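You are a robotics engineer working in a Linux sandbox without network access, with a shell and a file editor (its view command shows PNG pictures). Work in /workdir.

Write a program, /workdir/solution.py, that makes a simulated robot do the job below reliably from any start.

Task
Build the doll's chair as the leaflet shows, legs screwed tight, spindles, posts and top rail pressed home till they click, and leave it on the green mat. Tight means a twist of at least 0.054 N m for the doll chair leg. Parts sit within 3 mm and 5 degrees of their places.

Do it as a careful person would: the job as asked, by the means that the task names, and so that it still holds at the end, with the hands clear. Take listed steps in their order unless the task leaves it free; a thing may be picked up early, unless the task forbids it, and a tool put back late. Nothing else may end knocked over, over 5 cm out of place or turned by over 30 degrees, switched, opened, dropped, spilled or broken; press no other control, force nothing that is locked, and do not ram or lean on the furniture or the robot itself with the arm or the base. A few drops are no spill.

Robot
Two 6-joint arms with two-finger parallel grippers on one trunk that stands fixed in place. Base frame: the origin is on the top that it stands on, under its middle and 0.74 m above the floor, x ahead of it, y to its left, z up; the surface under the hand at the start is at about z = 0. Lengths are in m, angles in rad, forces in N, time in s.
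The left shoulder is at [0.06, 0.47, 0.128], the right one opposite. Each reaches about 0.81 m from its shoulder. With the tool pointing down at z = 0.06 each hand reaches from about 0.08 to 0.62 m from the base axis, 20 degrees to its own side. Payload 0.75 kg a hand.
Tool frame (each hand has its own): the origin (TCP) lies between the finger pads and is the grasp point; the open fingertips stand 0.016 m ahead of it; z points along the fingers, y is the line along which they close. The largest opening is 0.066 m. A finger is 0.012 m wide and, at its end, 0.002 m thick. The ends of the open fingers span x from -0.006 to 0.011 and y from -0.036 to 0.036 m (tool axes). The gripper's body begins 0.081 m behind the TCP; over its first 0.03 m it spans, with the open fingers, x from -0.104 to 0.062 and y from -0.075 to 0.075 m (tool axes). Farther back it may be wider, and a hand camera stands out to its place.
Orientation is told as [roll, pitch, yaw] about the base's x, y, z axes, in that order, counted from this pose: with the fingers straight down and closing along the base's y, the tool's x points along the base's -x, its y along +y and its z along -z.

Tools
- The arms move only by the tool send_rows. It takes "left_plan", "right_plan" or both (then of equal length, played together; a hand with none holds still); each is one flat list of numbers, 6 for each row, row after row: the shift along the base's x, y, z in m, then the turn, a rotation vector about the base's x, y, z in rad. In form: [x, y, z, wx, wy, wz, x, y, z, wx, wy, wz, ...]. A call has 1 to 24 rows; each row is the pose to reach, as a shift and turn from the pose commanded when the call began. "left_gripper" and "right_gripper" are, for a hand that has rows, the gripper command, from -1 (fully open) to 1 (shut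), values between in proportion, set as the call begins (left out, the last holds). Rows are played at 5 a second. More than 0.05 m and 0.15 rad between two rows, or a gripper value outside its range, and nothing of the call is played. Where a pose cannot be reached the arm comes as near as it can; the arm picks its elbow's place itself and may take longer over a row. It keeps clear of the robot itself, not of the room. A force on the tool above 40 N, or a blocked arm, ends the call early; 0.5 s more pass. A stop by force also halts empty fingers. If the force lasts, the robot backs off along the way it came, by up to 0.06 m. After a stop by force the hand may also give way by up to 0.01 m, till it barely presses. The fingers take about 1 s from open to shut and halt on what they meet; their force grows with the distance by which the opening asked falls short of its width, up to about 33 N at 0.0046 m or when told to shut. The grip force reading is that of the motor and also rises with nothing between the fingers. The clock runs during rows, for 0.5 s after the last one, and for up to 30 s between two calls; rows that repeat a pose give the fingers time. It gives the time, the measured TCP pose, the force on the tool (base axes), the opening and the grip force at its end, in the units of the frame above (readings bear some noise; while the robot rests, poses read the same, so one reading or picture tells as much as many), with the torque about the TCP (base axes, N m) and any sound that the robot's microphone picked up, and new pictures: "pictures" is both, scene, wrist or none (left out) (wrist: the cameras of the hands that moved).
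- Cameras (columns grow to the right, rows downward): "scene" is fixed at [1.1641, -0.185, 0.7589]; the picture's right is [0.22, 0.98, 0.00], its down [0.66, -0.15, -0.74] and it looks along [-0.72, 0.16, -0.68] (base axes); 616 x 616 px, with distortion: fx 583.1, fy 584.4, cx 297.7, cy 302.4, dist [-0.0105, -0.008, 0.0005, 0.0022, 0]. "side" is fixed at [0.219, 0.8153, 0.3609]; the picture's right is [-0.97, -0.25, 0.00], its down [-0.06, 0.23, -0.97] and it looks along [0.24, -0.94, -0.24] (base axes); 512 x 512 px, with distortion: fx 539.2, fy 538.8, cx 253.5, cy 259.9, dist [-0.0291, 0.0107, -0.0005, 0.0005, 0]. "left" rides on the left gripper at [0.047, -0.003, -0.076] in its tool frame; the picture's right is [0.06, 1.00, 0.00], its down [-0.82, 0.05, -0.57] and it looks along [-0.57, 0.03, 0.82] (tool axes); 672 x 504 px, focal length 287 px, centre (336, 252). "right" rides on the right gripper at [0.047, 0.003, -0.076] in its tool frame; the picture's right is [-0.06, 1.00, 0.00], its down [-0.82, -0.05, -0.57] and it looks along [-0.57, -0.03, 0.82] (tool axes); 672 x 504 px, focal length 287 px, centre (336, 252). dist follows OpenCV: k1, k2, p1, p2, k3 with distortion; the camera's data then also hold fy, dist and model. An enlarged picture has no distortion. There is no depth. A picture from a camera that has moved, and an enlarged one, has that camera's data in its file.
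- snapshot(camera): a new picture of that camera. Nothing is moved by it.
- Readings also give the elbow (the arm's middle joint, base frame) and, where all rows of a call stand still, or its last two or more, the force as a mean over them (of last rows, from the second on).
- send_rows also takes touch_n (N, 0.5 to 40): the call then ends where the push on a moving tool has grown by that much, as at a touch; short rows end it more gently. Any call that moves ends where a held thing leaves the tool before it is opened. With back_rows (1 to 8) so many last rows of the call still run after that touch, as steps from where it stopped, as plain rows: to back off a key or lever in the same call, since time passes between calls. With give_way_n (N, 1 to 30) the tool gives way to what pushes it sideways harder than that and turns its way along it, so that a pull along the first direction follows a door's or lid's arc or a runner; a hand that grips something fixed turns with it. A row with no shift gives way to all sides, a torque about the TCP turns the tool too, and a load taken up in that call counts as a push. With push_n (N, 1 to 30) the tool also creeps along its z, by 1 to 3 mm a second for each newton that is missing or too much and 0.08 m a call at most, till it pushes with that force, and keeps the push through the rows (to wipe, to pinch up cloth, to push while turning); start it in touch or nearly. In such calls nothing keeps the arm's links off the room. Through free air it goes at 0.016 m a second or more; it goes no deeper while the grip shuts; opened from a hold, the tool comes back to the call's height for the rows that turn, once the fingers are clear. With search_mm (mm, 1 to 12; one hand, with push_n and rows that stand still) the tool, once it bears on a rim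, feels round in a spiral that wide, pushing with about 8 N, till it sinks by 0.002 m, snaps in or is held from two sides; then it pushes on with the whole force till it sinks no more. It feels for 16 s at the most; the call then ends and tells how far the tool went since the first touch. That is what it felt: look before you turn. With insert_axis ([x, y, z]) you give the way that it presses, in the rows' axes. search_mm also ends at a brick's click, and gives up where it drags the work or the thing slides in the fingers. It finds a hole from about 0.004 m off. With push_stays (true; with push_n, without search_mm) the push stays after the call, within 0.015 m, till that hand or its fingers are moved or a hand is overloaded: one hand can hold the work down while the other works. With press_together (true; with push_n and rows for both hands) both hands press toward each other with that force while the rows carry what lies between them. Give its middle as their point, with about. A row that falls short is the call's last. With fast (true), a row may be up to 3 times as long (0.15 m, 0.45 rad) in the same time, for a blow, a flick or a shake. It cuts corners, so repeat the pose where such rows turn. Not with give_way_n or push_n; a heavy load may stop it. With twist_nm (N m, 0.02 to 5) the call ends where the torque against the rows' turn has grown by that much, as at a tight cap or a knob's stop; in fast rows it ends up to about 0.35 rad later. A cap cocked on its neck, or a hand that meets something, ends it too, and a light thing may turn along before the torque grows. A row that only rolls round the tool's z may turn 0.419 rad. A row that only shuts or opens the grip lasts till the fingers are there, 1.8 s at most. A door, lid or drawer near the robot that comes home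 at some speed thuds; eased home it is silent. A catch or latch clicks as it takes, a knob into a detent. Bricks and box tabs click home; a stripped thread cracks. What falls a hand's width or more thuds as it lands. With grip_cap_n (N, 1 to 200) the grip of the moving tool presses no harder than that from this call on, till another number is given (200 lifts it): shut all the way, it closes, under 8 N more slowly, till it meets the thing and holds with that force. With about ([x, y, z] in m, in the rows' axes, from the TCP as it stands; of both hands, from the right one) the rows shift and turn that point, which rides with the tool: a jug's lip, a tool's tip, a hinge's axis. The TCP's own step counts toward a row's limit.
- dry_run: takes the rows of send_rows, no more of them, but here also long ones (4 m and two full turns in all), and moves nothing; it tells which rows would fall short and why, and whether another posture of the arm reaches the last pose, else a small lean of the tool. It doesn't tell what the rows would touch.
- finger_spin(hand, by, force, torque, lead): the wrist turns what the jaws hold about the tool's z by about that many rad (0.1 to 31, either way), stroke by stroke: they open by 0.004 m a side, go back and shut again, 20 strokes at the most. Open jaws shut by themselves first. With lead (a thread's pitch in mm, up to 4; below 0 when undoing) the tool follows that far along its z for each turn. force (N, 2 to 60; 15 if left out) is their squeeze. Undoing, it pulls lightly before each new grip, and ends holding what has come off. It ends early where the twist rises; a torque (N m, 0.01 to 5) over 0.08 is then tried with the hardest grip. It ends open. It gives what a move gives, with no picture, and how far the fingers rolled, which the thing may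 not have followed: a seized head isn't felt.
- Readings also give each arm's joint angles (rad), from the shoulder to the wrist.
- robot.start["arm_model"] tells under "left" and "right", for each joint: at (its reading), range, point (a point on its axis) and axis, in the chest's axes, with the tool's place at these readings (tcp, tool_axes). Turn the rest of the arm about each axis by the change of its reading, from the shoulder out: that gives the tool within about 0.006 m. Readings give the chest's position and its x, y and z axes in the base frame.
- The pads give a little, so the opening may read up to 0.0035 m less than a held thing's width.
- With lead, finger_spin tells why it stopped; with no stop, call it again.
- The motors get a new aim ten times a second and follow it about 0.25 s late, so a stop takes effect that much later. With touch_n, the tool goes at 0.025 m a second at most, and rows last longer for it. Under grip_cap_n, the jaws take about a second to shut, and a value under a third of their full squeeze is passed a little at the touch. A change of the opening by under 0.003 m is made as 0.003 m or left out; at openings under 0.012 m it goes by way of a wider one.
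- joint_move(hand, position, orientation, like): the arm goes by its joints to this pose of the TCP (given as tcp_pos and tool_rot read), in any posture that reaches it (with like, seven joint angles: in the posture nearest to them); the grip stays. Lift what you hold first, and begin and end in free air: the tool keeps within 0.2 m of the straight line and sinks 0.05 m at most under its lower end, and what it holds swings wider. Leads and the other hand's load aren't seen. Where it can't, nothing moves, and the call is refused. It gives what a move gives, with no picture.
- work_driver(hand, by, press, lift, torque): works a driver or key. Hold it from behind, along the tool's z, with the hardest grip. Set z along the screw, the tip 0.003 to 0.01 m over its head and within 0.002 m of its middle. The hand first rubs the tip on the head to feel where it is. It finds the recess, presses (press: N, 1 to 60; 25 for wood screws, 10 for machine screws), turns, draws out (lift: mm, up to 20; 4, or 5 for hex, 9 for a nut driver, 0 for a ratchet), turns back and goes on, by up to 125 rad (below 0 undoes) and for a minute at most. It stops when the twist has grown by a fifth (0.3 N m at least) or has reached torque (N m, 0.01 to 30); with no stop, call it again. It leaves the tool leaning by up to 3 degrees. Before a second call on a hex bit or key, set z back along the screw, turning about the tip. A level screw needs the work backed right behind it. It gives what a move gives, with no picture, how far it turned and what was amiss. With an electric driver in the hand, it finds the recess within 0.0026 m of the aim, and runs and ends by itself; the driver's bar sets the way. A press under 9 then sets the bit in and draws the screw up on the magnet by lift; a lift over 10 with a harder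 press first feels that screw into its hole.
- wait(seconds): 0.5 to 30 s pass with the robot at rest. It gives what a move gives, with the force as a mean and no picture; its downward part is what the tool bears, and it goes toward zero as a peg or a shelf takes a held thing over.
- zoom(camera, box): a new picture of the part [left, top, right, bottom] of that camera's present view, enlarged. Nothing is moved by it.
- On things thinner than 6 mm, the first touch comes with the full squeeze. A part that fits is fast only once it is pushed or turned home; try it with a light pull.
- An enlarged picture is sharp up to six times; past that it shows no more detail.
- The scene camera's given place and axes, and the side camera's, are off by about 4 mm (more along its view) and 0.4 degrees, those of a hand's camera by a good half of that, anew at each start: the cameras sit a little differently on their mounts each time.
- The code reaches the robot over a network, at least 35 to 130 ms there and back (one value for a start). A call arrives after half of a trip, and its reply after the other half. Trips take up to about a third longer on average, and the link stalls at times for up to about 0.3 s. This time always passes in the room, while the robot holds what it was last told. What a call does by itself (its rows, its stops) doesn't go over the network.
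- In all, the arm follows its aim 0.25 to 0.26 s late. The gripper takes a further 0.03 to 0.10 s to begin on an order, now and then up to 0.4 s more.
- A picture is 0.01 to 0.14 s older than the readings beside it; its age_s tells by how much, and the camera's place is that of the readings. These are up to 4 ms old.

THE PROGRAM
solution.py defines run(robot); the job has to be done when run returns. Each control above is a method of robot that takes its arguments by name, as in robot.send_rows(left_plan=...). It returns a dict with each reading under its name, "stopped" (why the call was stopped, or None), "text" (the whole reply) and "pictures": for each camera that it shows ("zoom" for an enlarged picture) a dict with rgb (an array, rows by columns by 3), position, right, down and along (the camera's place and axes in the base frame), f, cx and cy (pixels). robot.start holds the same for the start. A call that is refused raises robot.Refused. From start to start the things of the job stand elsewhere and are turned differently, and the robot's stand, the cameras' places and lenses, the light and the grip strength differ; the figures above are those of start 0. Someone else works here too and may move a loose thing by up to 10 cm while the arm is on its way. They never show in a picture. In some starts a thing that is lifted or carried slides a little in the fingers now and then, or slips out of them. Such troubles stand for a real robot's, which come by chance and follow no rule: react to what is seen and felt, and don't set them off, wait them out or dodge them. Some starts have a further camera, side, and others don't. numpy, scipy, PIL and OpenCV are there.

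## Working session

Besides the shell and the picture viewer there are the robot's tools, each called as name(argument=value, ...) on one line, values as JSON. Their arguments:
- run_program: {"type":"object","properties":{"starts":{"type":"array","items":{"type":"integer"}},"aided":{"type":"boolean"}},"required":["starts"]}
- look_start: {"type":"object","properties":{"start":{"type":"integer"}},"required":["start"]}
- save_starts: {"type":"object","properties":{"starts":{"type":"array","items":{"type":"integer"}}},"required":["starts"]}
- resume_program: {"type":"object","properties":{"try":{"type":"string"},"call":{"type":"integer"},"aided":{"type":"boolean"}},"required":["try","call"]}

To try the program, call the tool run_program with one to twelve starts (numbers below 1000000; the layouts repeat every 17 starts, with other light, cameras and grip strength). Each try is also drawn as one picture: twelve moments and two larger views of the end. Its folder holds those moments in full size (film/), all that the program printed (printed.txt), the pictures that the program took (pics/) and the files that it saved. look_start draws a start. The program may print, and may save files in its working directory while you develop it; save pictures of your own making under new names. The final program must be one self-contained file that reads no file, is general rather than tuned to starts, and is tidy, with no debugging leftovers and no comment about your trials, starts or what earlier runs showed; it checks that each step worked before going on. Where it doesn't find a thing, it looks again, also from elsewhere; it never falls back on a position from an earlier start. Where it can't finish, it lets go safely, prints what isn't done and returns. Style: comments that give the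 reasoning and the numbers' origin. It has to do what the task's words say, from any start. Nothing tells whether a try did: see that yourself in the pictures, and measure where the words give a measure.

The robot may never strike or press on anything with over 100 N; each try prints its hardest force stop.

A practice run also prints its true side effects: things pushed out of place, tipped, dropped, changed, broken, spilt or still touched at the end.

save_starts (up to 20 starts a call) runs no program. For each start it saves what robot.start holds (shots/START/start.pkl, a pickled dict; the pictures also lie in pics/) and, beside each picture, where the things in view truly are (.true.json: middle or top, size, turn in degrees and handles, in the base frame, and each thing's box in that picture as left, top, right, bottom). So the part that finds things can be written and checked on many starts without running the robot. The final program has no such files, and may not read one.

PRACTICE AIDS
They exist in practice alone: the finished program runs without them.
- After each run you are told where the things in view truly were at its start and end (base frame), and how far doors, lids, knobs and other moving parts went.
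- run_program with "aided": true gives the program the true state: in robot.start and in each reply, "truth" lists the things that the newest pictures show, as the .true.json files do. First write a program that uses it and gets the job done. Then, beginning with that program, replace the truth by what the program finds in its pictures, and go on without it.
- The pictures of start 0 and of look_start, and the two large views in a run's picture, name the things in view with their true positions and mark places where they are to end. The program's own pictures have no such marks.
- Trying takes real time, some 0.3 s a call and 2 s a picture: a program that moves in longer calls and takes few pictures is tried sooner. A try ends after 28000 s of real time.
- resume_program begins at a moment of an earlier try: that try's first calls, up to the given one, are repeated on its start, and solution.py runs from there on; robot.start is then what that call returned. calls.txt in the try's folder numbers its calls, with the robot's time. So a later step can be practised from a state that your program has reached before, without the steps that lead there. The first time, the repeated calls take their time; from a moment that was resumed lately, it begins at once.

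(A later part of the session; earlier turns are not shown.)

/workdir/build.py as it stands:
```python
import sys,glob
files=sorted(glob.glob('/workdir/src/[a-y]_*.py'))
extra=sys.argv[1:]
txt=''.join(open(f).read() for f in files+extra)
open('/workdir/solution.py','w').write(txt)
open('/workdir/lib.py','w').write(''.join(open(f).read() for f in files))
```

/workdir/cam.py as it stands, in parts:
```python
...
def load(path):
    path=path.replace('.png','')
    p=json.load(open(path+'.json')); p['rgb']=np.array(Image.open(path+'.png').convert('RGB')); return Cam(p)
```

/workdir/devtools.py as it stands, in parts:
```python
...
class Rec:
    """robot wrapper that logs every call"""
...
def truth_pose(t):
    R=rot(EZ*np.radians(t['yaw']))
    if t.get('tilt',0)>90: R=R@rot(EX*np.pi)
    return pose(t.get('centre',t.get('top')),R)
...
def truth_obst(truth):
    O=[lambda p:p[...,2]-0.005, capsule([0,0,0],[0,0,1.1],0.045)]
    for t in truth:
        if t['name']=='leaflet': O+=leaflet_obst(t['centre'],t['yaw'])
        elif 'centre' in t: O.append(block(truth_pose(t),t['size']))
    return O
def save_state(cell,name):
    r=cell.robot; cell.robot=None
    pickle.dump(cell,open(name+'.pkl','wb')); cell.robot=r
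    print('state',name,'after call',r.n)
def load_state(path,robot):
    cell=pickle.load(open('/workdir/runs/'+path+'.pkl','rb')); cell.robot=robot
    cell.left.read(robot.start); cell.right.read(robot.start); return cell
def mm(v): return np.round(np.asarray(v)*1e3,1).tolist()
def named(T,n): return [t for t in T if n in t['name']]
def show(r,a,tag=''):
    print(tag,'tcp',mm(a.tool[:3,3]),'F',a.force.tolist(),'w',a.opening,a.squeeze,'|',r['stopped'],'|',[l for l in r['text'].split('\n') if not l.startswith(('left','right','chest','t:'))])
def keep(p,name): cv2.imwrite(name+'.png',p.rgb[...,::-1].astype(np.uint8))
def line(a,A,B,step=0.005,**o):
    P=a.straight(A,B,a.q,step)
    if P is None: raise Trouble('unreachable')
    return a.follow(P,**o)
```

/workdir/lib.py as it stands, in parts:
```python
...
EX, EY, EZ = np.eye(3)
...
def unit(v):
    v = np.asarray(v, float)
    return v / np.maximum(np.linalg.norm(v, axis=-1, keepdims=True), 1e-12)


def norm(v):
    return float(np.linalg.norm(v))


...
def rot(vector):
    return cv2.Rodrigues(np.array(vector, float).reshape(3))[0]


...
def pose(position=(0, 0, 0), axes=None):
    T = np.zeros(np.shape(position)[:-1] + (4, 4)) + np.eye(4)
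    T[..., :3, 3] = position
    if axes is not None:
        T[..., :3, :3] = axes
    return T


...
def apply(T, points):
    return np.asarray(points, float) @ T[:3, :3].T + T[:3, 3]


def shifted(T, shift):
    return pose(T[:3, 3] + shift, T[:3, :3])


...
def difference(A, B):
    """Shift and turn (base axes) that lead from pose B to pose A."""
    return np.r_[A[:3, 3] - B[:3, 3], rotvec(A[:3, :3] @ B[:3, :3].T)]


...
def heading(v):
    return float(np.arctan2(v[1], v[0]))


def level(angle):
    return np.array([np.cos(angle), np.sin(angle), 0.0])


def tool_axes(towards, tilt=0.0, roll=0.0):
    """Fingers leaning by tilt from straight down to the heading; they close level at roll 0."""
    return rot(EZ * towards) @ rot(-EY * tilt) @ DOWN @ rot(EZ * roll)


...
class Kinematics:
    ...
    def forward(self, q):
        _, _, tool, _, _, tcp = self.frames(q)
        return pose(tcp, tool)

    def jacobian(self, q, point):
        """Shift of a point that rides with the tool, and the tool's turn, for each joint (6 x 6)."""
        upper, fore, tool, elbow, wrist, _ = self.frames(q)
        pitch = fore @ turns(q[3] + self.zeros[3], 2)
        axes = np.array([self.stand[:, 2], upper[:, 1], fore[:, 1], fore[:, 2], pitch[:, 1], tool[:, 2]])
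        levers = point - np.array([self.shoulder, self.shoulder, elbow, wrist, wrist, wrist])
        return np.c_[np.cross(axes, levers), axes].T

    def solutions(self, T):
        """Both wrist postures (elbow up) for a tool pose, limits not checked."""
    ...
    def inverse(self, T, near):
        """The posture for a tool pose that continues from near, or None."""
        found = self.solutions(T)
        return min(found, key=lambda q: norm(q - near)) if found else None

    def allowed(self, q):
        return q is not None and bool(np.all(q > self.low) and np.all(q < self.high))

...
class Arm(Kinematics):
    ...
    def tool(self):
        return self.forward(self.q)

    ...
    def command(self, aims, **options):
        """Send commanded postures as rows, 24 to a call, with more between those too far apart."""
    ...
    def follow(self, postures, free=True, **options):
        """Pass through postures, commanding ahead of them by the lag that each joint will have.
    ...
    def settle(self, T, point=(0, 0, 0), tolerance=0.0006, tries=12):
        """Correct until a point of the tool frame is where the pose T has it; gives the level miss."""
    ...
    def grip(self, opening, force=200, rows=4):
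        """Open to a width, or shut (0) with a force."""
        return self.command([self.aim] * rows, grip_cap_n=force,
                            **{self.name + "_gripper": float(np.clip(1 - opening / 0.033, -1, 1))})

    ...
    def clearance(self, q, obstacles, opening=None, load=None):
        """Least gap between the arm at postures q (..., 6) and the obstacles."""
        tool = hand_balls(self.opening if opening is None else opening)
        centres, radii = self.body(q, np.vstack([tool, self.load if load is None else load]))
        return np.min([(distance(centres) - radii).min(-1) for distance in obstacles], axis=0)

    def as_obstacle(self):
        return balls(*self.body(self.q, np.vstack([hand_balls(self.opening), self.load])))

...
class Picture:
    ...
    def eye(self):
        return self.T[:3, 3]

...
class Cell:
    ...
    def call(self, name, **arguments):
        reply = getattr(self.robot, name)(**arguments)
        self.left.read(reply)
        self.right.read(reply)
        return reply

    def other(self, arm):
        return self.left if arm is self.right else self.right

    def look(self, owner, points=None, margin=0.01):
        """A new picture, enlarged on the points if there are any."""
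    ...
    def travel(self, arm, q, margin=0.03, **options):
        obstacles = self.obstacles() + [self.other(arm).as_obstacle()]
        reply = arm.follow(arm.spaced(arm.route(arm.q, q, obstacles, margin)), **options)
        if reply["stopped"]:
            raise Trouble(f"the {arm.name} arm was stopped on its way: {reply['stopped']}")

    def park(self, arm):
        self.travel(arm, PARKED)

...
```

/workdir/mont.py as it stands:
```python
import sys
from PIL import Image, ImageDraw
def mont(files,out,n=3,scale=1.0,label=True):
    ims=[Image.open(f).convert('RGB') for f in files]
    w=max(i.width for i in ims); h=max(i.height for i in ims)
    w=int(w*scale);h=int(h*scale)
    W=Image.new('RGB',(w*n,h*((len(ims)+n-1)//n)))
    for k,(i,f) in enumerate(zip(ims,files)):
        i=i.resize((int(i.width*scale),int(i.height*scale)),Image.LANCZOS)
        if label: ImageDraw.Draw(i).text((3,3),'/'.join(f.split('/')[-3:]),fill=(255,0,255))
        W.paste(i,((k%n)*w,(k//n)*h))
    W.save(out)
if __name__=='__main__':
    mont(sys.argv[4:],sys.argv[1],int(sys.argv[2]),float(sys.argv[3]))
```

View /workdir/view/a.png

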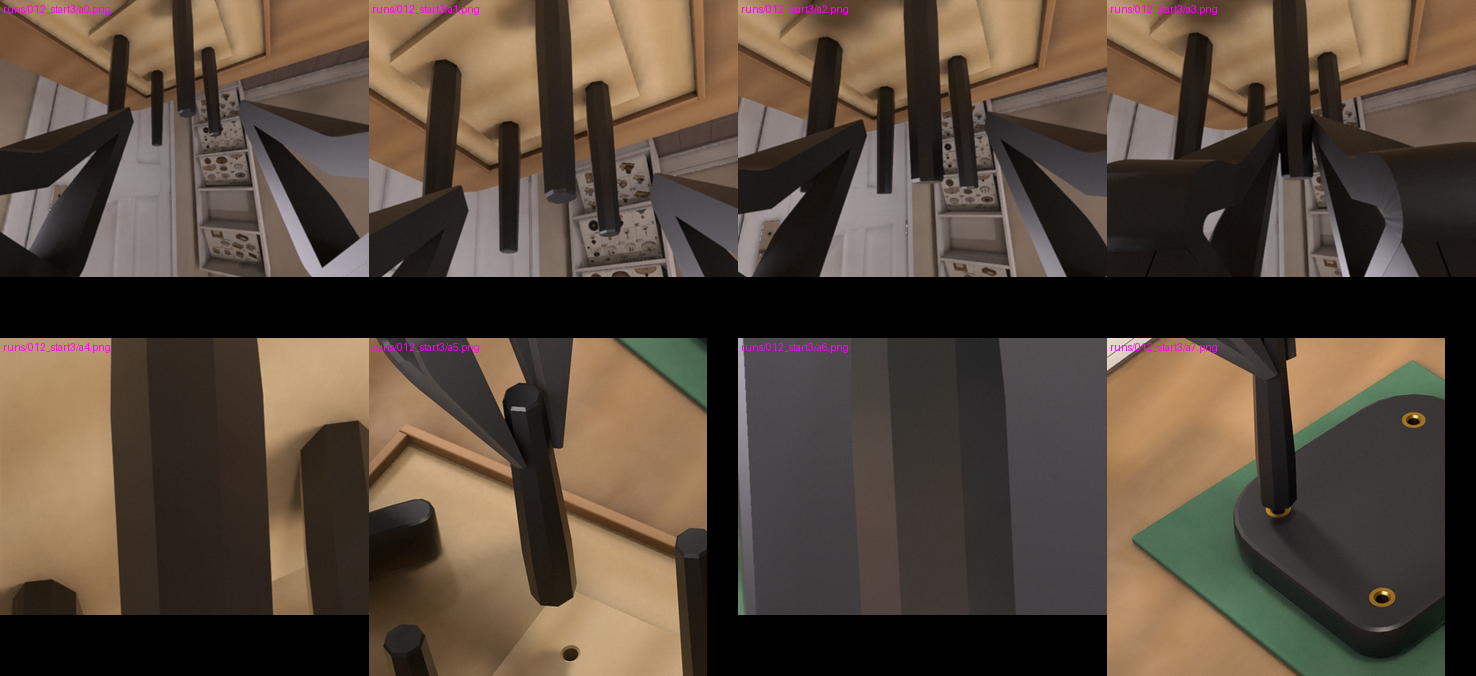

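```bash
cd /workdir; tail -3 runs/012_start3/calls.txt | cut -c1-200; cat > exp5.py <<'E'
import sys; sys.path.insert(0,'/workdir')
from devtools import *
Cell.obstacles=lambda s: truth_obst(s.things)
def run(robot):
    robot=Rec(robot); cell=load_state('012_start3/hover',robot); R=cell.right; L=cell.left
    H,tip,ins=cell.H,cell.tip,cell.ins
    def leg(tag):
        p=cell.look(cell.scene,[ins,ins+0.13*EZ],0.02); keep(p,tag)
        t=min(named(robot.truth,'chair leg'),key=lambda t:norm(t['centre']-ins)); s=named(robot.truth,'seat')[0]; print(tag,t['centre'],t['yaw'],t.get('tilt'),t['foot_top_z'],'seat',s['centre'],s['yaw'])
    # left camera low, looking at the stud
    h=heading(ins-L.shoulder); ax=tool_axes(h,1.35,np.pi*0.5); V=pose(ins-level(h)*0.14+[0,0,0.08],ax)
    for z in (0,-0.004,-0.008,-0.012):
        r=line(R,R.tool,shifted(H,[0,0,z]),0.002,free=False); show(r,R,z); leg(f'a{int(-z*250)}')
    r=R.grip(0.04); show(r,R,'open'); leg('a4')
    P=R.tool@pose([0,0,-0.05]); line(R,R.tool,P); leg('a5')
    G=pose(ins+[0,0,0.112],tool_axes(heading(ins-R.shoulder)))
    line(R,P,shifted(G,[0,0,0.04])); line(R,shifted(G,[0,0,0.04]),G); R.settle(G); leg('a6')
    save_state(cell,'over')
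    r=cell.call('finger_spin',hand='right',by=6.3,lead=1.5); show(r,R,'spin'); leg('a7')
E
python3 build.py exp5.py
```

```text
88 171.5 s send_rows
89 171.6 s zoom
90 171.8 s zoom
```

resume_program(try="012_start3", call=90, aided=true)

```text
start 3: the program ran to its end; ended at 260 s after 20 calls; force stops 0; side effects: none; picture: runs/013_start3/film.png
truly, at the start (base frame, m): green mat top [0.435, -0.071, 0.005], turned -62.0 degrees; doll chair seat middle [0.435, -0.071, 0.016], turned -62.0 degrees; doll chair leg middle [0.753, -0.268, 0.074], turned 136.0 degrees; doll chair leg middle [0.688, -0.205, 0.074], turned 136.0 degrees; doll chair leg middle [0.701, -0.322, 0.074], turned 136.0 degrees; doll chair leg middle [0.636, -0.259, 0.074], turned 136.0 degrees; corner post middle [0.247, 0.079, 0.069], turned 128.0 degrees; thin spindle middle [0.328, 0.122, 0.069], turned 128.0 degrees; thin spindle middle [0.297, 0.162, 0.069], turned 128.0 degrees; thin spindle middle [0.211, 0.127, 0.069], turned 128.0 degrees; thin spindle middle [0.267, 0.202, 0.069], turned 128.0 degrees; thin spindle middle [0.236, 0.241, 0.069], turned 128.0 degrees; corner post middle [0.174, 0.175, 0.069], turned 128.0 degrees; top rail middle [0.579, -0.38, 0.021], turned 124.0 degrees; leaflet middle [0.165, -0.247, 0.133], turned 126.0 degrees; green mat middle [0.435, -0.071, 0.003], turned -62.0 degrees
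truly, at the end (base frame, m): green mat top [0.435, -0.071, 0.005], turned -62.0 degrees; doll chair seat middle [0.439, -0.073, 0.016], turned -66.0 degrees; doll chair leg middle [0.753, -0.268, 0.074], turned 136.0 degrees; doll chair leg middle [0.688, -0.205, 0.074], turned 136.0 degrees; doll chair leg middle [0.701, -0.322, 0.074], turned 136.0 degrees; doll chair leg middle [0.423, -0.136, 0.088], turned 154.0 degrees; corner post middle [0.247, 0.079, 0.069], turned 128.0 degrees; thin spindle middle [0.328, 0.122, 0.069], turned 128.0 degrees; thin spindle middle [0.297, 0.162, 0.069], turned 128.0 degrees; thin spindle middle [0.211, 0.127, 0.069], turned 128.0 degrees; thin spindle middle [0.267, 0.202, 0.069], turned 128.0 degrees; thin spindle middle [0.236, 0.241, 0.069], turned 128.0 degrees; corner post middle [0.174, 0.175, 0.069], turned 128.0 degrees; top rail middle [0.579, -0.38, 0.021], turned 124.0 degrees; green mat middle [0.435, -0.071, 0.003], turned -62.0 degrees; leaflet middle [0.165, -0.247, 0.133], turned 126.0 degrees
0 tcp [426.6, -134.3, 141.4] F [1.0, 1.2, 3.3] w 0.0157 18.0 | None | []
a0 [0.425, -0.135, 0.093] 157.0 179 [0.027, 0.159] seat [0.435, -0.071, 0.016] -62.0
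-0.004 tcp [427.1, -133.5, 139.8] F [0.2, 0.6, 4.7] w 0.0155 17.5 | None | []
a1 [0.425, -0.134, 0.091] 157.0 179 [0.025, 0.157] seat [0.435, -0.071, 0.016] -62.0
-0.008 tcp [428.0, -133.7, 137.5] F [-2.8, -1.6, 9.6] w 0.0157 18.2 | None | []
a2 [0.426, -0.134, 0.089] 156.0 180 [0.023, 0.155] seat [0.437, -0.07, 0.016] -62.0
-0.012 tcp [429.3, -133.4, 137.3] F [-3.4, -3.4, 13.3] w 0.0157 17.8 | None | []
a3 [0.428, -0.134, 0.089] 156.0 180 [0.023, 0.155] seat [0.438, -0.069, 0.016] -61.0
open tcp [429.3, -133.5, 137.4] F [-0.2, 0.4, 0.2] w 0.0397 0.0 | None | []
a4 [0.427, -0.134, 0.089] 156.0 180 [0.023, 0.155] seat [0.438, -0.069, 0.016] -61.0
a5 [0.427, -0.134, 0.089] 156.0 180 [0.023, 0.155] seat [0.438, -0.069, 0.016] -61.0
a6 [0.427, -0.134, 0.089] 156.0 180 [0.023, 0.155] seat [0.438, -0.069, 0.016] -61.0
state over after call 18
spin tcp [426.2, -134.8, 128.0] F [-2.3, -2.1, -0.1] w 0.0659 0.0 | None | ['fingers rolled: 6.301', 'strokes: 4']
a7 [0.423, -0.136, 0.088] 154.0 180 [0.022, 0.154] seat [0.439, -0.073, 0.016] -66.0
```

```bash
cd /workdir; rm -f view/a.png; python3 mont.py view/a.png 4 0.55 runs/013_start3/a?.png
```

```text
(no output)
```

View /workdir/view/a.png

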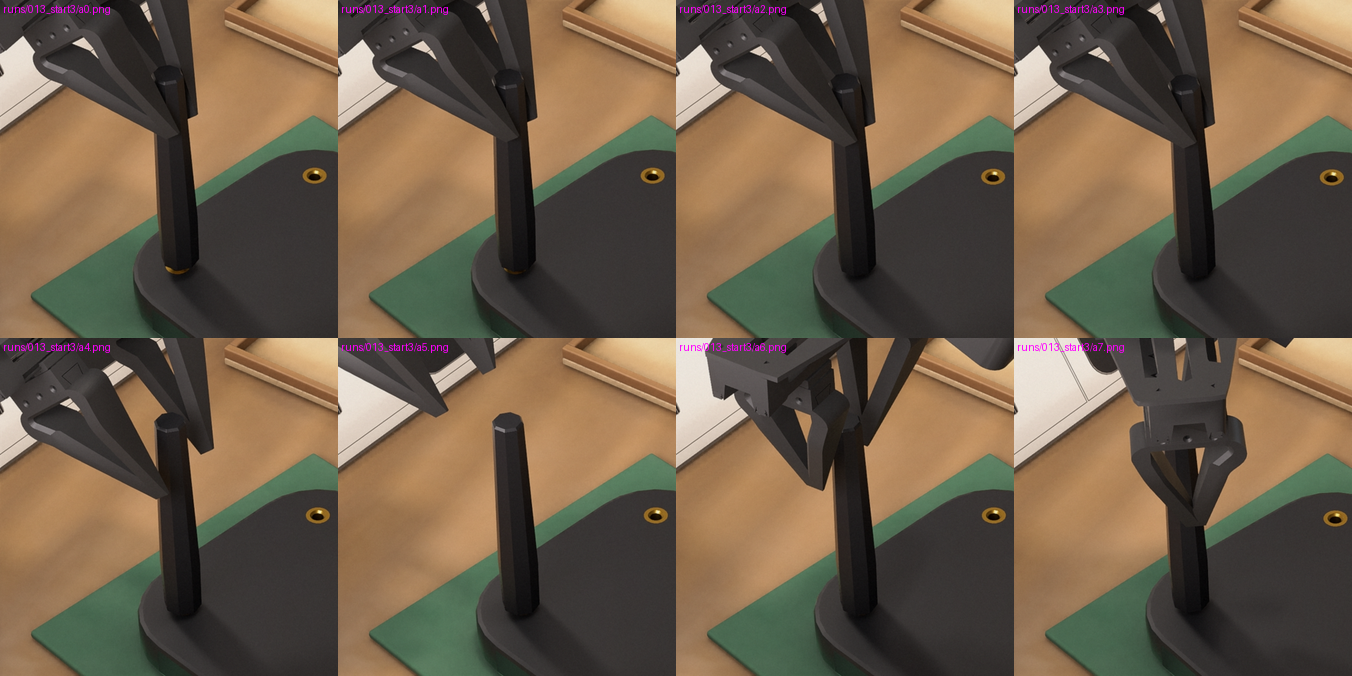

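```bash
cd /workdir; cat > exp6.py <<'E'
import sys; sys.path.insert(0,'/workdir')
from devtools import *
Cell.obstacles=lambda s: truth_obst(s.things)
def run(robot):
    robot=Rec(robot); cell=load_state('013_start3/over',robot); R=cell.right; L=cell.left
    H,tip,ins=cell.H,cell.tip,cell.ins
    def leg(tag):
        p=cell.look(cell.scene,[ins,ins+0.13*EZ],0.02); keep(p,tag)
        t=min(named(robot.truth,'chair leg'),key=lambda t:norm(t['centre']-ins)); s=named(robot.truth,'seat')[0]; print(tag,t['centre'],t['yaw'],t.get('tilt'),t['foot_top_z'],'seat',s['centre'],s['yaw'])
    G=pose(ins+[0.002,0.0005,0.112],tool_axes(heading(ins-R.shoulder))); R.settle(G); keep(cell.look(R),'b0')
    for i in range(4):
        r=cell.call('finger_spin',hand='right',by=[19,19,6,3][i],lead=1.0); show(r,R,r['t']); leg(f'a{i}'); print(R.q.round(2),r['right_wrist_torque'])
    print(r['text'])
    save_state(cell,'tight')
E
python3 build.py exp6.py
```

```text
(no output)
```

resume_program(try="013_start3", call=108, aided=true)

```text
start 3: the program ran to its end; ended at 398 s after 11 calls; force stops 0; side effects: doll leg3 is still touched; picture: runs/014_start3/film.png
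truly, at the start (base frame, m): green mat top [0.435, -0.071, 0.005], turned -62.0 degrees; doll chair seat middle [0.435, -0.071, 0.016], turned -62.0 degrees; doll chair leg middle [0.753, -0.268, 0.074], turned 136.0 degrees; doll chair leg middle [0.688, -0.205, 0.074], turned 136.0 degrees; doll chair leg middle [0.701, -0.322, 0.074], turned 136.0 degrees; doll chair leg middle [0.636, -0.259, 0.074], turned 136.0 degrees; corner post middle [0.247, 0.079, 0.069], turned 128.0 degrees; thin spindle middle [0.328, 0.122, 0.069], turned 128.0 degrees; thin spindle middle [0.297, 0.162, 0.069], turned 128.0 degrees; thin spindle middle [0.211, 0.127, 0.069], turned 128.0 degrees; thin spindle middle [0.267, 0.202, 0.069], turned 128.0 degrees; thin spindle middle [0.236, 0.241, 0.069], turned 128.0 degrees; corner post middle [0.174, 0.175, 0.069], turned 128.0 degrees; top rail middle [0.579, -0.38, 0.021], turned 124.0 degrees; leaflet middle [0.165, -0.247, 0.133], turned 126.0 degrees; green mat middle [0.435, -0.071, 0.003], turned -62.0 degrees
truly, at the end (base frame, m): green mat top [0.436, -0.071, 0.005], turned -62.0 degrees; doll chair seat middle [0.486, -0.113, 0.016], turned -125.0 degrees; doll chair leg middle [0.753, -0.268, 0.074], turned 136.0 degrees; doll chair leg middle [0.688, -0.205, 0.074], turned 136.0 degrees; doll chair leg middle [0.701, -0.322, 0.074], turned 136.0 degrees; doll chair leg middle [0.424, -0.132, 0.086], turned 94.0 degrees; corner post middle [0.247, 0.079, 0.069], turned 128.0 degrees; thin spindle middle [0.328, 0.122, 0.069], turned 128.0 degrees; thin spindle middle [0.297, 0.162, 0.069], turned 128.0 degrees; thin spindle middle [0.211, 0.127, 0.069], turned 128.0 degrees; thin spindle middle [0.267, 0.202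, 0.069], turned 128.0 degrees; thin spindle middle [0.236, 0.241, 0.069], turned 128.0 degrees; corner post middle [0.174, 0.175, 0.069], turned 128.0 degrees; top rail middle [0.579, -0.38, 0.021], turned 124.0 degrees; green mat middle [0.436, -0.071, 0.003], turned -62.0 degrees; leaflet middle [0.165, -0.247, 0.133], turned 126.0 degrees
262.7 tcp [426.6, -133.5, 143.2] F [-6.1, -6.0, -2.3] w 0.0659 0.0 | None | ['fingers rolled: 11.17', 'strokes: 6']
a0 [0.424, -0.138, 0.087] -122.0 180 [0.021, 0.153] seat [0.436, -0.073, 0.016] -63.0
[0.72 0.51 1.12 0.04 1.54 2.76] [0.1, -0.14, -0.01]
350.6 tcp [424.5, -132.1, 144.3] F [0.6, 0.9, -1.2] w 0.0658 0.0 | None | ['fingers rolled: 9.268', 'strokes: 6']
a1 [0.423, -0.131, 0.086] 93.0 180 [0.02, 0.152] seat [0.486, -0.112, 0.016] -126.0
[0.73 0.52 1.09 0.04 1.56 2.85] [0.06, 0.01, 0.02]
376.6 tcp [423.5, -133.6, 141.3] F [-1.6, -1.3, 0.1] w 0.0162 12.7 | the arm has no room for the strokes | ['fingers rolled: 0.052', 'strokes: 3', 'stopped: the arm has no room for the strokes']
a2 [0.424, -0.132, 0.086] 93.0 180 [0.02, 0.152] seat [0.486, -0.113, 0.016] -126.0
[0.73 0.52 1.11 0.05 1.56 3.02] [0.03, -0.17, 0.2]
398.1 tcp [423.4, -134.9, 141.7] F [3.6, 3.2, 2.8] w 0.0162 16.2 | the arm has no room for the strokes | ['fingers rolled: 0.052', 'strokes: 3', 'stopped: the arm has no room for the strokes']
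a3 [0.424, -0.132, 0.086] 94.0 180 [0.02, 0.152] seat [0.486, -0.113, 0.016] -125.0
[0.72 0.52 1.1  0.07 1.57 3.02] [-0.21, 0.05, 0.22]
t: 398.1
left_tcp_pos: [0.4222, 0.4711, 0.3118]
left_tool_rot: [0.0, -0.539, 0.004]
left_contact_force: [-0.2, -0.2, -0.1]
left_wrist_torque: [-0.01, 0.02, 0.02]
left_gripper_width: 0.0659
left_grasp_force: 0.1
left_joint angles: [-0.002, -0.314, 0.0, 1.712, -0.002, 1.204, 0.002]
left_elbow: [0.0241, 0.4702, 0.4321]
right_tcp_pos: [0.4211, -0.1377, 0.1442]
right_tool_rot: [-0.071, -0.042, -2.307]
right_contact_force: [3.6, 3.2, 2.8]
right_wrist_torque: [-0.21, 0.05, 0.22]
right_gripper_width: 0.0162
right_grasp_force: 16.2
right_joint angles: [0.717, 0.52, 0.0, 1.101, 0.066, 1.569, 3.025]
right_elbow: [0.2109, -0.338, 0.359]
chest position: [-0.0, 0.0001, 0.128]
chest axes: [[1.0, 0.0, 0.0], [0.0, 1.0, 0.0], [0.0, 0.0, 1.0]]
fingers rolled: 0.052
strokes: 3
stopped: the arm has no room for the strokes
state tight after call 11
```

```bash
cd /workdir
cat > exp7.py <<'E'
import sys; sys.path.insert(0,'/workdir')
from devtools import *
Cell.obstacles=lambda s: truth_obst(s.things)
GIVE=1/np.array([150,300,300,55,55,20.])
def run(robot):
    robot=Rec(robot); cell=load_state('013_start3/over',robot); R=cell.right; L=cell.left
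    ins=cell.ins
    def leg(tag):
        p=cell.look(cell.scene,[ins,ins+0.13*EZ],0.1); keep(p,tag)
        t=min(named(robot.truth,'chair leg'),key=lambda t:norm(t['centre']-ins)); s=named(robot.truth,'seat')[0]; print(tag,t['centre'],t['yaw'],t['foot_top_z'],'seat',s['centre'],s['yaw'])
    G=pose(ins+[0.002,0.0005,0.112],tool_axes(heading(ins-R.shoulder))); R.settle(G)
    spot=np.r_[cell.seat[:2,3]+0.04*unit(cell.seat[:2,3]-ins[:2]),0.027]
    ax=tool_axes(heading(spot-L.shoulder),0.8); tipl=np.array([-0.006,0,0.016]); P=pose(spot-ax@tipl,ax)
    cell.travel(L,L.solutions(shifted(P,[0,0,0.04]))[0],0.02,left_gripper=0.9)
    line(L,shifted(P,[0,0,0.04]),shifted(P,[0,0,0.003])); L.settle(shifted(P,[0,0,0.003]))
    q=L.inverse(P,L.q); L.follow([q],free=False); a0=L.aim
    for F in (0,5,10,15,20,25,30,20,10):
        r=L.command([a0+GIVE*(L.jacobian(q,spot).T@[0,0,-F,0,0,0])]*3); 
        print(F,mm(difference(L.tool,P)),r['left_mean force'],mm(L.aim-L.q))
    leg('a0')
    save_state(cell,'held')
    def roll(to,**o):
        n=int(abs(to-R.aim[5])/0.41)+1; d=(to-R.aim[5])/n; z=R.motors.forward(R.aim)[:3,2]
        r=cell.call('send_rows',right_plan=np.concatenate([np.r_[0,0,0,z*d*(i+1)] for i in range(n)]).tolist(),**o); R.aim=R.aim+np.eye(6)[5]*d*n
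        return r
    for s in range(4):
        R.grip(0.03); roll(-2.8); R.grip(0,12,6); out=[]
        for to in np.linspace(-2.8,2.8,15 if s>1 else 3)[1:]:
            r=roll(to); tz=np.array(r['right_wrist_torque'])@R.tool[:3,2]; out.append((round(tz,2),round((R.aim[5]-R.q[5])*1e3)))
            if abs(tz)>0.2 or 'sound' in r: print(r.get('sound')); break
        print(s,out,mm(R.tool[:3,3])); leg(f'a{s+1}')
        if abs(tz)>0.2: break
    save_state(cell,'tight')
E
python3 build.py exp7.py
```

```text
(no output)
```

resume_program(try="013_start3", call=108, aided=true)

```text
start 3: the program ran to its end; ended at 300 s after 76 calls; force stops 1, the hardest at 42 N; side effects: doll seat is still touched; doll leg3 is still touched; picture: runs/015_start3/film.png
truly, at the start (base frame, m): green mat top [0.435, -0.071, 0.005], turned -62.0 degrees; doll chair seat middle [0.435, -0.071, 0.016], turned -62.0 degrees; doll chair leg middle [0.753, -0.268, 0.074], turned 136.0 degrees; doll chair leg middle [0.688, -0.205, 0.074], turned 136.0 degrees; doll chair leg middle [0.701, -0.322, 0.074], turned 136.0 degrees; doll chair leg middle [0.636, -0.259, 0.074], turned 136.0 degrees; corner post middle [0.247, 0.079, 0.069], turned 128.0 degrees; thin spindle middle [0.328, 0.122, 0.069], turned 128.0 degrees; thin spindle middle [0.297, 0.162, 0.069], turned 128.0 degrees; thin spindle middle [0.211, 0.127, 0.069], turned 128.0 degrees; thin spindle middle [0.267, 0.202, 0.069], turned 128.0 degrees; thin spindle middle [0.236, 0.241, 0.069], turned 128.0 degrees; corner post middle [0.174, 0.175, 0.069], turned 128.0 degrees; top rail middle [0.579, -0.38, 0.021], turned 124.0 degrees; leaflet middle [0.165, -0.247, 0.133], turned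 126.0 degrees; green mat middle [0.435, -0.071, 0.003], turned -62.0 degrees
truly, at the end (base frame, m): green mat top [0.436, -0.072, 0.005], turned -62.0 degrees; doll chair seat middle [0.439, -0.072, 0.016], turned -62.0 degrees; doll chair leg middle [0.753, -0.268, 0.074], turned 136.0 degrees; doll chair leg middle [0.688, -0.205, 0.074], turned 136.0 degrees; doll chair leg middle [0.701, -0.322, 0.074], turned 136.0 degrees; doll chair leg middle [0.427, -0.137, 0.086], turned -45.0 degrees; corner post middle [0.247, 0.079, 0.069], turned 128.0 degrees; thin spindle middle [0.328, 0.122, 0.069], turned 128.0 degrees; thin spindle middle [0.297, 0.162, 0.069], turned 128.0 degrees; thin spindle middle [0.211, 0.127, 0.069], turned 128.0 degrees; thin spindle middle [0.267, 0.202, 0.069], turned 128.0 degrees; thin spindle middle [0.236, 0.241, 0.069], turned 128.0 degrees; corner post middle [0.174, 0.175, 0.069], turned 128.0 degrees; top rail middle [0.579, -0.38, 0.021], turned 124.0 degrees; green mat middle [0.436, -0.072, 0.003], turned -62.0 degrees; spindle tray middle [0.227, 0.139, 0.008], turned 128.0 degrees
0 [2.7, -2.1, 10.6, -18.6, -19.5, 0.9] [2.04, -1.73, 4.97] [1.2, 92.6, 45.2, -16.1, 53.3, 7.6]
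5 [1.6, -1.3, 10.6, -15.6, -15.2, -0.2] [4.32, -5.14, 8.93] [1.3, 106.4, 48.8, -4.4, 62.9, -3.7]
10 [-1.2, 2.2, 10.7, -5.5, -6.9, -3.6] [2.16, -3.33, 12.66] [0.6, 128.0, 43.0, 15.5, 65.8, -25.9]
15 [-2.3, 4.6, 10.6, 2.7, -4.2, -1.1] [3.64, -5.59, 16.52] [1.3, 144.6, 42.9, -4.6, 73.0, -6.3]
20 [-4.6, 5.9, 10.5, 7.6, -0.8, -2.3] [7.06, -9.77, 21.92] [3.5, 161.0, 41.6, -7.7, 83.5, -3.0]
25 [-4.8, 6.5, 10.5, 8.5, 2.7, -0.3] [10.17, -13.98, 22.89] [3.1, 172.8, 47.7, -4.2, 94.7, -3.9]
30 [-5.6, 7.8, 10.6, 13.9, 10.5, -2.3] [13.9, -19.09, 26.58] [1.5, 186.5, 54.2, 19.8, 97.4, -28.0]
20 [-5.9, 7.7, 10.5, 16.3, 7.4, -0.5] [1.93, -2.45, 22.84] [3.6, 165.8, 39.8, -7.0, 68.7, -1.5]
10 [-5.3, 6.5, 10.7, 5.3, 4.8, 1.2] [-6.6, 8.15, 18.44] [2.8, 142.5, 25.1, 1.6, 53.6, -5.5]
a0 [0.427, -0.134, 0.089] 156.0 [0.023, 0.155] seat [0.438, -0.069, 0.016] -61.0
state held after call 28
0 [(np.float64(-0.02), 8), (np.float64(0.0), 5)] [430.1, -134.9, 140.1]
a1 [0.428, -0.134, 0.09] -163.0 [0.024, 0.156] seat [0.438, -0.069, 0.016] -61.0
1 [(np.float64(-0.0), 6), (np.float64(-0.01), 5)] [427.9, -136.3, 139.6]
a2 [0.426, -0.136, 0.088] -121.0 [0.022, 0.154] seat [0.438, -0.072, 0.016] -62.0
2 [(np.float64(0.0), 2), (np.float64(-0.01), 5), (np.float64(-0.03), 7), (np.float64(-0.01), 9), (np.float64(-0.02), 7), (np.float64(0.0), 9), (np.float64(-0.03), 10), (np.float64(-0.03), 12), (np.float64(0.0), 10), (np.float64(-0.02), 14), (np.float64(-0.03), 10), (np.float64(-0.03), 7), (np.float64(-0.02), 8), (np.float64(-0.01), 8)] [429.8, -134.9, 140.4]
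a3 [0.427, -0.137, 0.087] -82.0 [0.021, 0.153] seat [0.438, -0.072, 0.016] -62.0
3 [(np.float64(-0.04), 5), (np.float64(0.01), 5), (np.float64(0.0), 1), (np.float64(0.04), 0), (np.float64(0.0), 7), (np.float64(-0.03), 6), (np.float64(0.01), 7), (np.float64(-0.01), 13), (np.float64(0.01), 10), (np.float64(-0.06), 14), (np.float64(-0.04), 14), (np.float64(-0.05), 10), (np.float64(0.0), 15), (np.float64(-0.02), 13)] [430.3, -134.9, 140.8]
a4 [0.427, -0.137, 0.086] -45.0 [0.021, 0.152] seat [0.439, -0.072, 0.016] -62.0
state tight after call 76
```

```bash
cd /workdir; cat > exp8.py <<'E'
import sys; sys.path.insert(0,'/workdir')
from devtools import *
Cell.obstacles=lambda s: truth_obst(s.things)
def run(robot):
    robot=Rec(robot); cell=load_state('015_start3/tight',robot); R=cell.right; L=cell.left
    ins=cell.ins
    def leg(tag):
        p=cell.look(cell.scene,[ins,ins+0.13*EZ],0.1); keep(p,tag)
        t=min(named(robot.truth,'chair leg'),key=lambda t:norm(t['centre']-ins)); s=named(robot.truth,'seat')[0]; print(tag,t['centre'],t['yaw'],t['foot_top_z'],'seat',s['centre'],s['yaw'])
    def roll(to,**o):
        n=int(abs(to-R.aim[5])/0.41)+1; d=(to-R.aim[5])/n; z=R.motors.forward(R.aim)[:3,2]
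        r=cell.call('send_rows',right_plan=np.concatenate([np.r_[0,0,0,z*d*(i+1)] for i in range(n)]).tolist(),**o); R.aim=R.aim+np.eye(6)[5]*d*n
        return r
    R.grip(0.03); roll(-2.8); R.grip(0,30,6); out=[]; to=-2.8; hi=0
    while to<2.8 and hi<25:
        to+=0.03 if hi else 0.12
        r=roll(to); tz=float(np.array(r['right_wrist_torque'])@R.tool[:3,2]); out.append((round(to,2),round(tz,2),round((R.aim[5]-R.q[5])*1e3),round(R.opening*1e3,1)))
        if abs(tz)>0.08 or hi: hi+=1
        x=[l for l in r['text'].split('\n') if not l.startswith(('left','right','chest','t:'))]
        if x: out.append(x)
    print(out[-34:]); leg('a0')
E
python3 build.py exp8.py
```

```text
(no output)
```

resume_program(try="015_start3", call=184, aided=true)

```text
start 3: the program ran to its end; ended at 342 s after 43 calls; force stops 1, the hardest at 42 N; side effects: doll seat is still touched; doll leg3 is still touched; picture: runs/016_start3/film.png
truly, at the start (base frame, m): green mat top [0.435, -0.071, 0.005], turned -62.0 degrees; doll chair seat middle [0.435, -0.071, 0.016], turned -62.0 degrees; doll chair leg middle [0.753, -0.268, 0.074], turned 136.0 degrees; doll chair leg middle [0.688, -0.205, 0.074], turned 136.0 degrees; doll chair leg middle [0.701, -0.322, 0.074], turned 136.0 degrees; doll chair leg middle [0.636, -0.259, 0.074], turned 136.0 degrees; corner post middle [0.247, 0.079, 0.069], turned 128.0 degrees; thin spindle middle [0.328, 0.122, 0.069], turned 128.0 degrees; thin spindle middle [0.297, 0.162, 0.069], turned 128.0 degrees; thin spindle middle [0.211, 0.127, 0.069], turned 128.0 degrees; thin spindle middle [0.267, 0.202, 0.069], turned 128.0 degrees; thin spindle middle [0.236, 0.241, 0.069], turned 128.0 degrees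; corner post middle [0.174, 0.175, 0.069], turned 128.0 degrees; top rail middle [0.579, -0.38, 0.021], turned 124.0 degrees; leaflet middle [0.165, -0.247, 0.133], turned 126.0 degrees; green mat middle [0.435, -0.071, 0.003], turned -62.0 degrees
truly, at the end (base frame, m): green mat top [0.436, -0.072, 0.005], turned -62.0 degrees; doll chair seat middle [0.436, -0.072, 0.016], turned -64.0 degrees; doll chair leg middle [0.753, -0.268, 0.074], turned 136.0 degrees; doll chair leg middle [0.688, -0.205, 0.074], turned 136.0 degrees; doll chair leg middle [0.701, -0.322, 0.074], turned 136.0 degrees; doll chair leg middle [0.422, -0.136, 0.087], turned -166.0 degrees; corner post middle [0.247, 0.079, 0.069], turned 128.0 degrees; thin spindle middle [0.328, 0.122, 0.069], turned 128.0 degrees; thin spindle middle [0.297, 0.162, 0.069], turned 128.0 degrees; thin spindle middle [0.211, 0.127, 0.069], turned 128.0 degrees; thin spindle middle [0.267, 0.202, 0.069], turned 128.0 degrees; thin spindle middle [0.236, 0.241, 0.069], turned 128.0 degrees; corner post middle [0.174, 0.175, 0.069], turned 128.0 degrees; top rail middle [0.579, -0.38, 0.021], turned 124.0 degrees; green mat middle [0.436, -0.072, 0.003], turned -62.0 degrees; spindle tray middle [0.227, 0.139, 0.008], turned 128.0 degrees
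[(-0.76, -0.09, 16, 14.9), ['stops so far: 1, the hardest at 42 N'], (-0.73, -0.09, 18, 14.9), ['stops so far: 1, the hardest at 42 N'], (-0.7, -0.25, 24, 14.9), ['stops so far: 1, the hardest at 42 N'], (-0.67, -0.36, 39, 14.9), ['stops so far: 1, the hardest at 42 N'], (-0.64, -0.4, 40, 14.9), ['stops so far: 1, the hardest at 42 N'], (-0.61, -0.37, 43, 15.0), ['stops so far: 1, the hardest at 42 N'], (-0.58, -0.39, 44, 15.2), ['stops so far: 1, the hardest at 42 N'], (-0.55, -0.31, 44, 15.4), ['stops so far: 1, the hardest at 42 N'], (-0.52, -0.35, 41, 15.5), ['stops so far: 1, the hardest at 42 N'], (-0.49, -0.32, 41, 15.7), ['stops so far: 1, the hardest at 42 N'], (-0.46, -0.31, 32, 15.7), ['stops so far: 1, the hardest at 42 N'], (-0.43, -0.25, 33, 15.7), ['stops so far: 1, the hardest at 42 N'], (-0.4, -0.28, 31, 15.8), ['stops so far: 1, the hardest at 42 N'], (-0.37, -0.24, 28, 15.8), ['stops so far: 1, the hardest at 42 N'], (-0.34, -0.24, 26, 15.8), ['stops so far: 1, the hardest at 42 N'], (-0.31, -0.21, 26, 15.8), ['stops so far: 1, the hardest at 42 N'], (-0.28, -0.18, 22, 15.8), ['stops so far: 1, the hardest at 42 N']]
a0 [0.422, -0.136, 0.087] -166.0 [0.021, 0.153] seat [0.436, -0.072, 0.016] -64.0
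```

```bash
cd /workdir
cat >> devtools.py <<'E'
def aim_at(cell,a,target,dist,towards,dip,alpha=0.2,rolls=(0,np.pi),margin=0.02):
    """posture whose camera looks at target along heading towards, dip below level"""
    d=level(towards)*np.cos(dip)-EZ*np.sin(dip); O=cell.obstacles()+[cell.other(a).as_obstacle()]
    for roll in rolls:
        ax=tool_axes(towards,np.pi/2-dip,roll); ax=ax@rot(EY*alpha)
        T=pose(target-d*dist-ax@a.mount[:3,3],ax)
        for q in a.solutions(T)[:1]:
            if a.allowed(q) and q[4]>0.25 and a.clearance(q,O)>margin: return q
def stash(p,name):
    keep(p,name); p=copy.copy(p); p.rgb=p.rgb.astype(np.uint8); p.owner=None; pickle.dump(p,open(name+'.pic','wb'))
def unstash(path):
    p=pickle.load(open('/workdir/runs/'+path+'.pic','rb')); p.rgb=p.rgb.astype(np.float32); return p
E
cat > exp9.py <<'E'
import sys; sys.path.insert(0,'/workdir')
from devtools import *
Cell.obstacles=lambda s: truth_obst(s.things)
def run(robot):
    robot=Rec(robot); cell=load_state('009_start3/cal',robot); R=cell.right; L=cell.left; R.bias*=0; L.bias*=0
    off=cell.seat[:3,3]-named(cell.things,'seat')[0]['centre']; T=cell.things
    def views(a,tag,c,pts,dist,dips,hs,margin=0.012):
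        n=0
        for dip,dh in zip(dips,hs):
            for dd in (0,0.04,0.08):
                q=aim_at(cell,a,c,dist+dd,heading(c-a.shoulder)+dh,dip)
                if q is not None: break
            if q is None: print('no',tag,dip,dh); continue
            cell.travel(a,q,0.02); stash(cell.look(a,pts,margin),f'{tag}{n}'); n+=1
    rail=truth_pose(named(T,'rail')[0]); c=rail[:3,3]
    views(R,'rail',c,apply(rail,[[.08,0,0],[-.08,0,0]]),0.22,(1.4,0.9,0.8),(0,0.5,-0.5))
    leg=min(named(T,'chair leg'),key=lambda t:norm(np.array(t['centre'])-R.shoulder)); c=np.array(leg['centre'])
    views(R,'leg',c,[c+.066*EZ,c-.066*EZ],0.2,(0.7,0.7),(0.5,-0.6))
    cell.park(R)
    for name in ('post','thin'):
        t=min(named(T,name),key=lambda t:norm(np.array(t['centre'])-L.shoulder)); c=np.array(t['centre'])+off
        views(L,name,c,[c+.066*EZ,c-.066*EZ],0.2,(0.6,0.7),(1.0,-0.9))
    # lift each and show it to the right camera
    for name in ('post','thin'):
        t=min(named(T,name),key=lambda t:norm(np.array(t['centre'])-L.shoulder)); c=np.array(t['centre'])+off
        G=pose(c+[0,0,0.045],tool_axes(heading(c-L.shoulder),0.3)); U=shifted(G,[0,0,0.15])
        cell.travel(L,L.solutions(shifted(G,[0,0,0.06]))[0],0.02,left_gripper=-0.1); line(L,L.tool,G); L.settle(G); r=L.grip(0,20,6); show(r,L,name)
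        line(L,G,U,0.01); S=pose([0.42,0.0,0.26],tool_axes(-0.9,0.6)@rot(EY*0)); S=pose([0.36,0.08,0.27],G[:3,:3])
        cell.travel(L,L.solutions(S)[0],0.02); c2=L.tool[:3,3]-0.05*EZ
        views(R,name+'h',c2,[c2+.066*EZ,c2-.066*EZ],0.2,(0.1,),(0.3,)); stash(cell.look(R,[c2-0.052*EZ],0.012),name+'tip')
        stash(cell.look(cell.scene,[c2+.066*EZ,c2-.066*EZ],0.012),name+'s'); cell.park(R)
        cell.travel(L,L.solutions(U)[0],0.02); line(L,U,shifted(G,[0,0,0.015]),0.01); L.settle(shifted(G,[0,0,0.015])); line(L,L.tool,G,0.002); L.grip(0.036); line(L,G,shifted(G,[0,0,0.06]))
E
python3 build.py exp9.py
```

```text
(no output)
```

resume_program(try="009_start3", call=52, aided=true)

```text
start 3: the program ran to its end; ended at 279 s after 67 calls; force stops 0; side effects: none; picture: runs/017_start3/film.png
truly, at the start (base frame, m): green mat top [0.435, -0.071, 0.005], turned -62.0 degrees; doll chair seat middle [0.435, -0.071, 0.016], turned -62.0 degrees; doll chair leg middle [0.753, -0.268, 0.074], turned 136.0 degrees; doll chair leg middle [0.688, -0.205, 0.074], turned 136.0 degrees; doll chair leg middle [0.701, -0.322, 0.074], turned 136.0 degrees; doll chair leg middle [0.636, -0.259, 0.074], turned 136.0 degrees; corner post middle [0.247, 0.079, 0.069], turned 128.0 degrees; thin spindle middle [0.328, 0.122, 0.069], turned 128.0 degrees; thin spindle middle [0.297, 0.162, 0.069], turned 128.0 degrees; thin spindle middle [0.211, 0.127, 0.069], turned 128.0 degrees; thin spindle middle [0.267, 0.202, 0.069], turned 128.0 degrees; thin spindle middle [0.236, 0.241, 0.069], turned 128.0 degrees; corner post middle [0.174, 0.175, 0.069], turned 128.0 degrees; top rail middle [0.579, -0.38, 0.021], turned 124.0 degrees; leaflet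 middle [0.165, -0.247, 0.133], turned 126.0 degrees; green mat middle [0.435, -0.071, 0.003], turned -62.0 degrees
truly, at the end (base frame, m): green mat top [0.435, -0.071, 0.005], turned -62.0 degrees; doll chair seat middle [0.435, -0.071, 0.016], turned -62.0 degrees; doll chair leg middle [0.753, -0.268, 0.074], turned 136.0 degrees; doll chair leg middle [0.688, -0.205, 0.074], turned 136.0 degrees; doll chair leg middle [0.701, -0.322, 0.074], turned 136.0 degrees; doll chair leg middle [0.636, -0.259, 0.074], turned 136.0 degrees; corner post middle [0.247, 0.079, 0.069], turned 128.0 degrees; thin spindle middle [0.328, 0.122, 0.069], turned 128.0 degrees; thin spindle middle [0.297, 0.162, 0.069], turned 128.0 degrees; thin spindle middle [0.211, 0.127, 0.069], turned 128.0 degrees; thin spindle middle [0.267, 0.202, 0.069], turned 128.0 degrees; thin spindle middle [0.237, 0.241, 0.069], turned 128.0 degrees; corner post middle [0.136, 0.245, 0.017], turned -24.0 degrees; top rail middle [0.579, -0.38, 0.021], turned 124.0 degrees; spindle tray middle [0.227, 0.139, 0.008], turned 128.0 degrees; yellow t-shirt middle [-0.109, 0.226, 0.023], its own corners (two of the hem, then the upper outer ends) [[-0.185, 0.275, 0.002], [-0.178, 0.183, 0.015], [-0.131, 0.124, 0.011], [-0.062, 0.322, 0.001]], the middle of its top edge [-0.056, 0.126, 0.014], 24% lying open
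post tcp [175.3, 174.4, 112.2] F [2.4, -1.4, 5.8] w 0.0117 19.2 | None | []
thin tcp [237.6, 239.6, 115.6] F [0.6, -0.9, 0.6] w 0.0082 22.1 | None | []
```

```bash
cd /workdir; rm -f view/a.png; python3 mont.py view/a.png 4 0.55 $(ls runs/017_start3/*.png | grep -v film)
```

```text
(no output)
```

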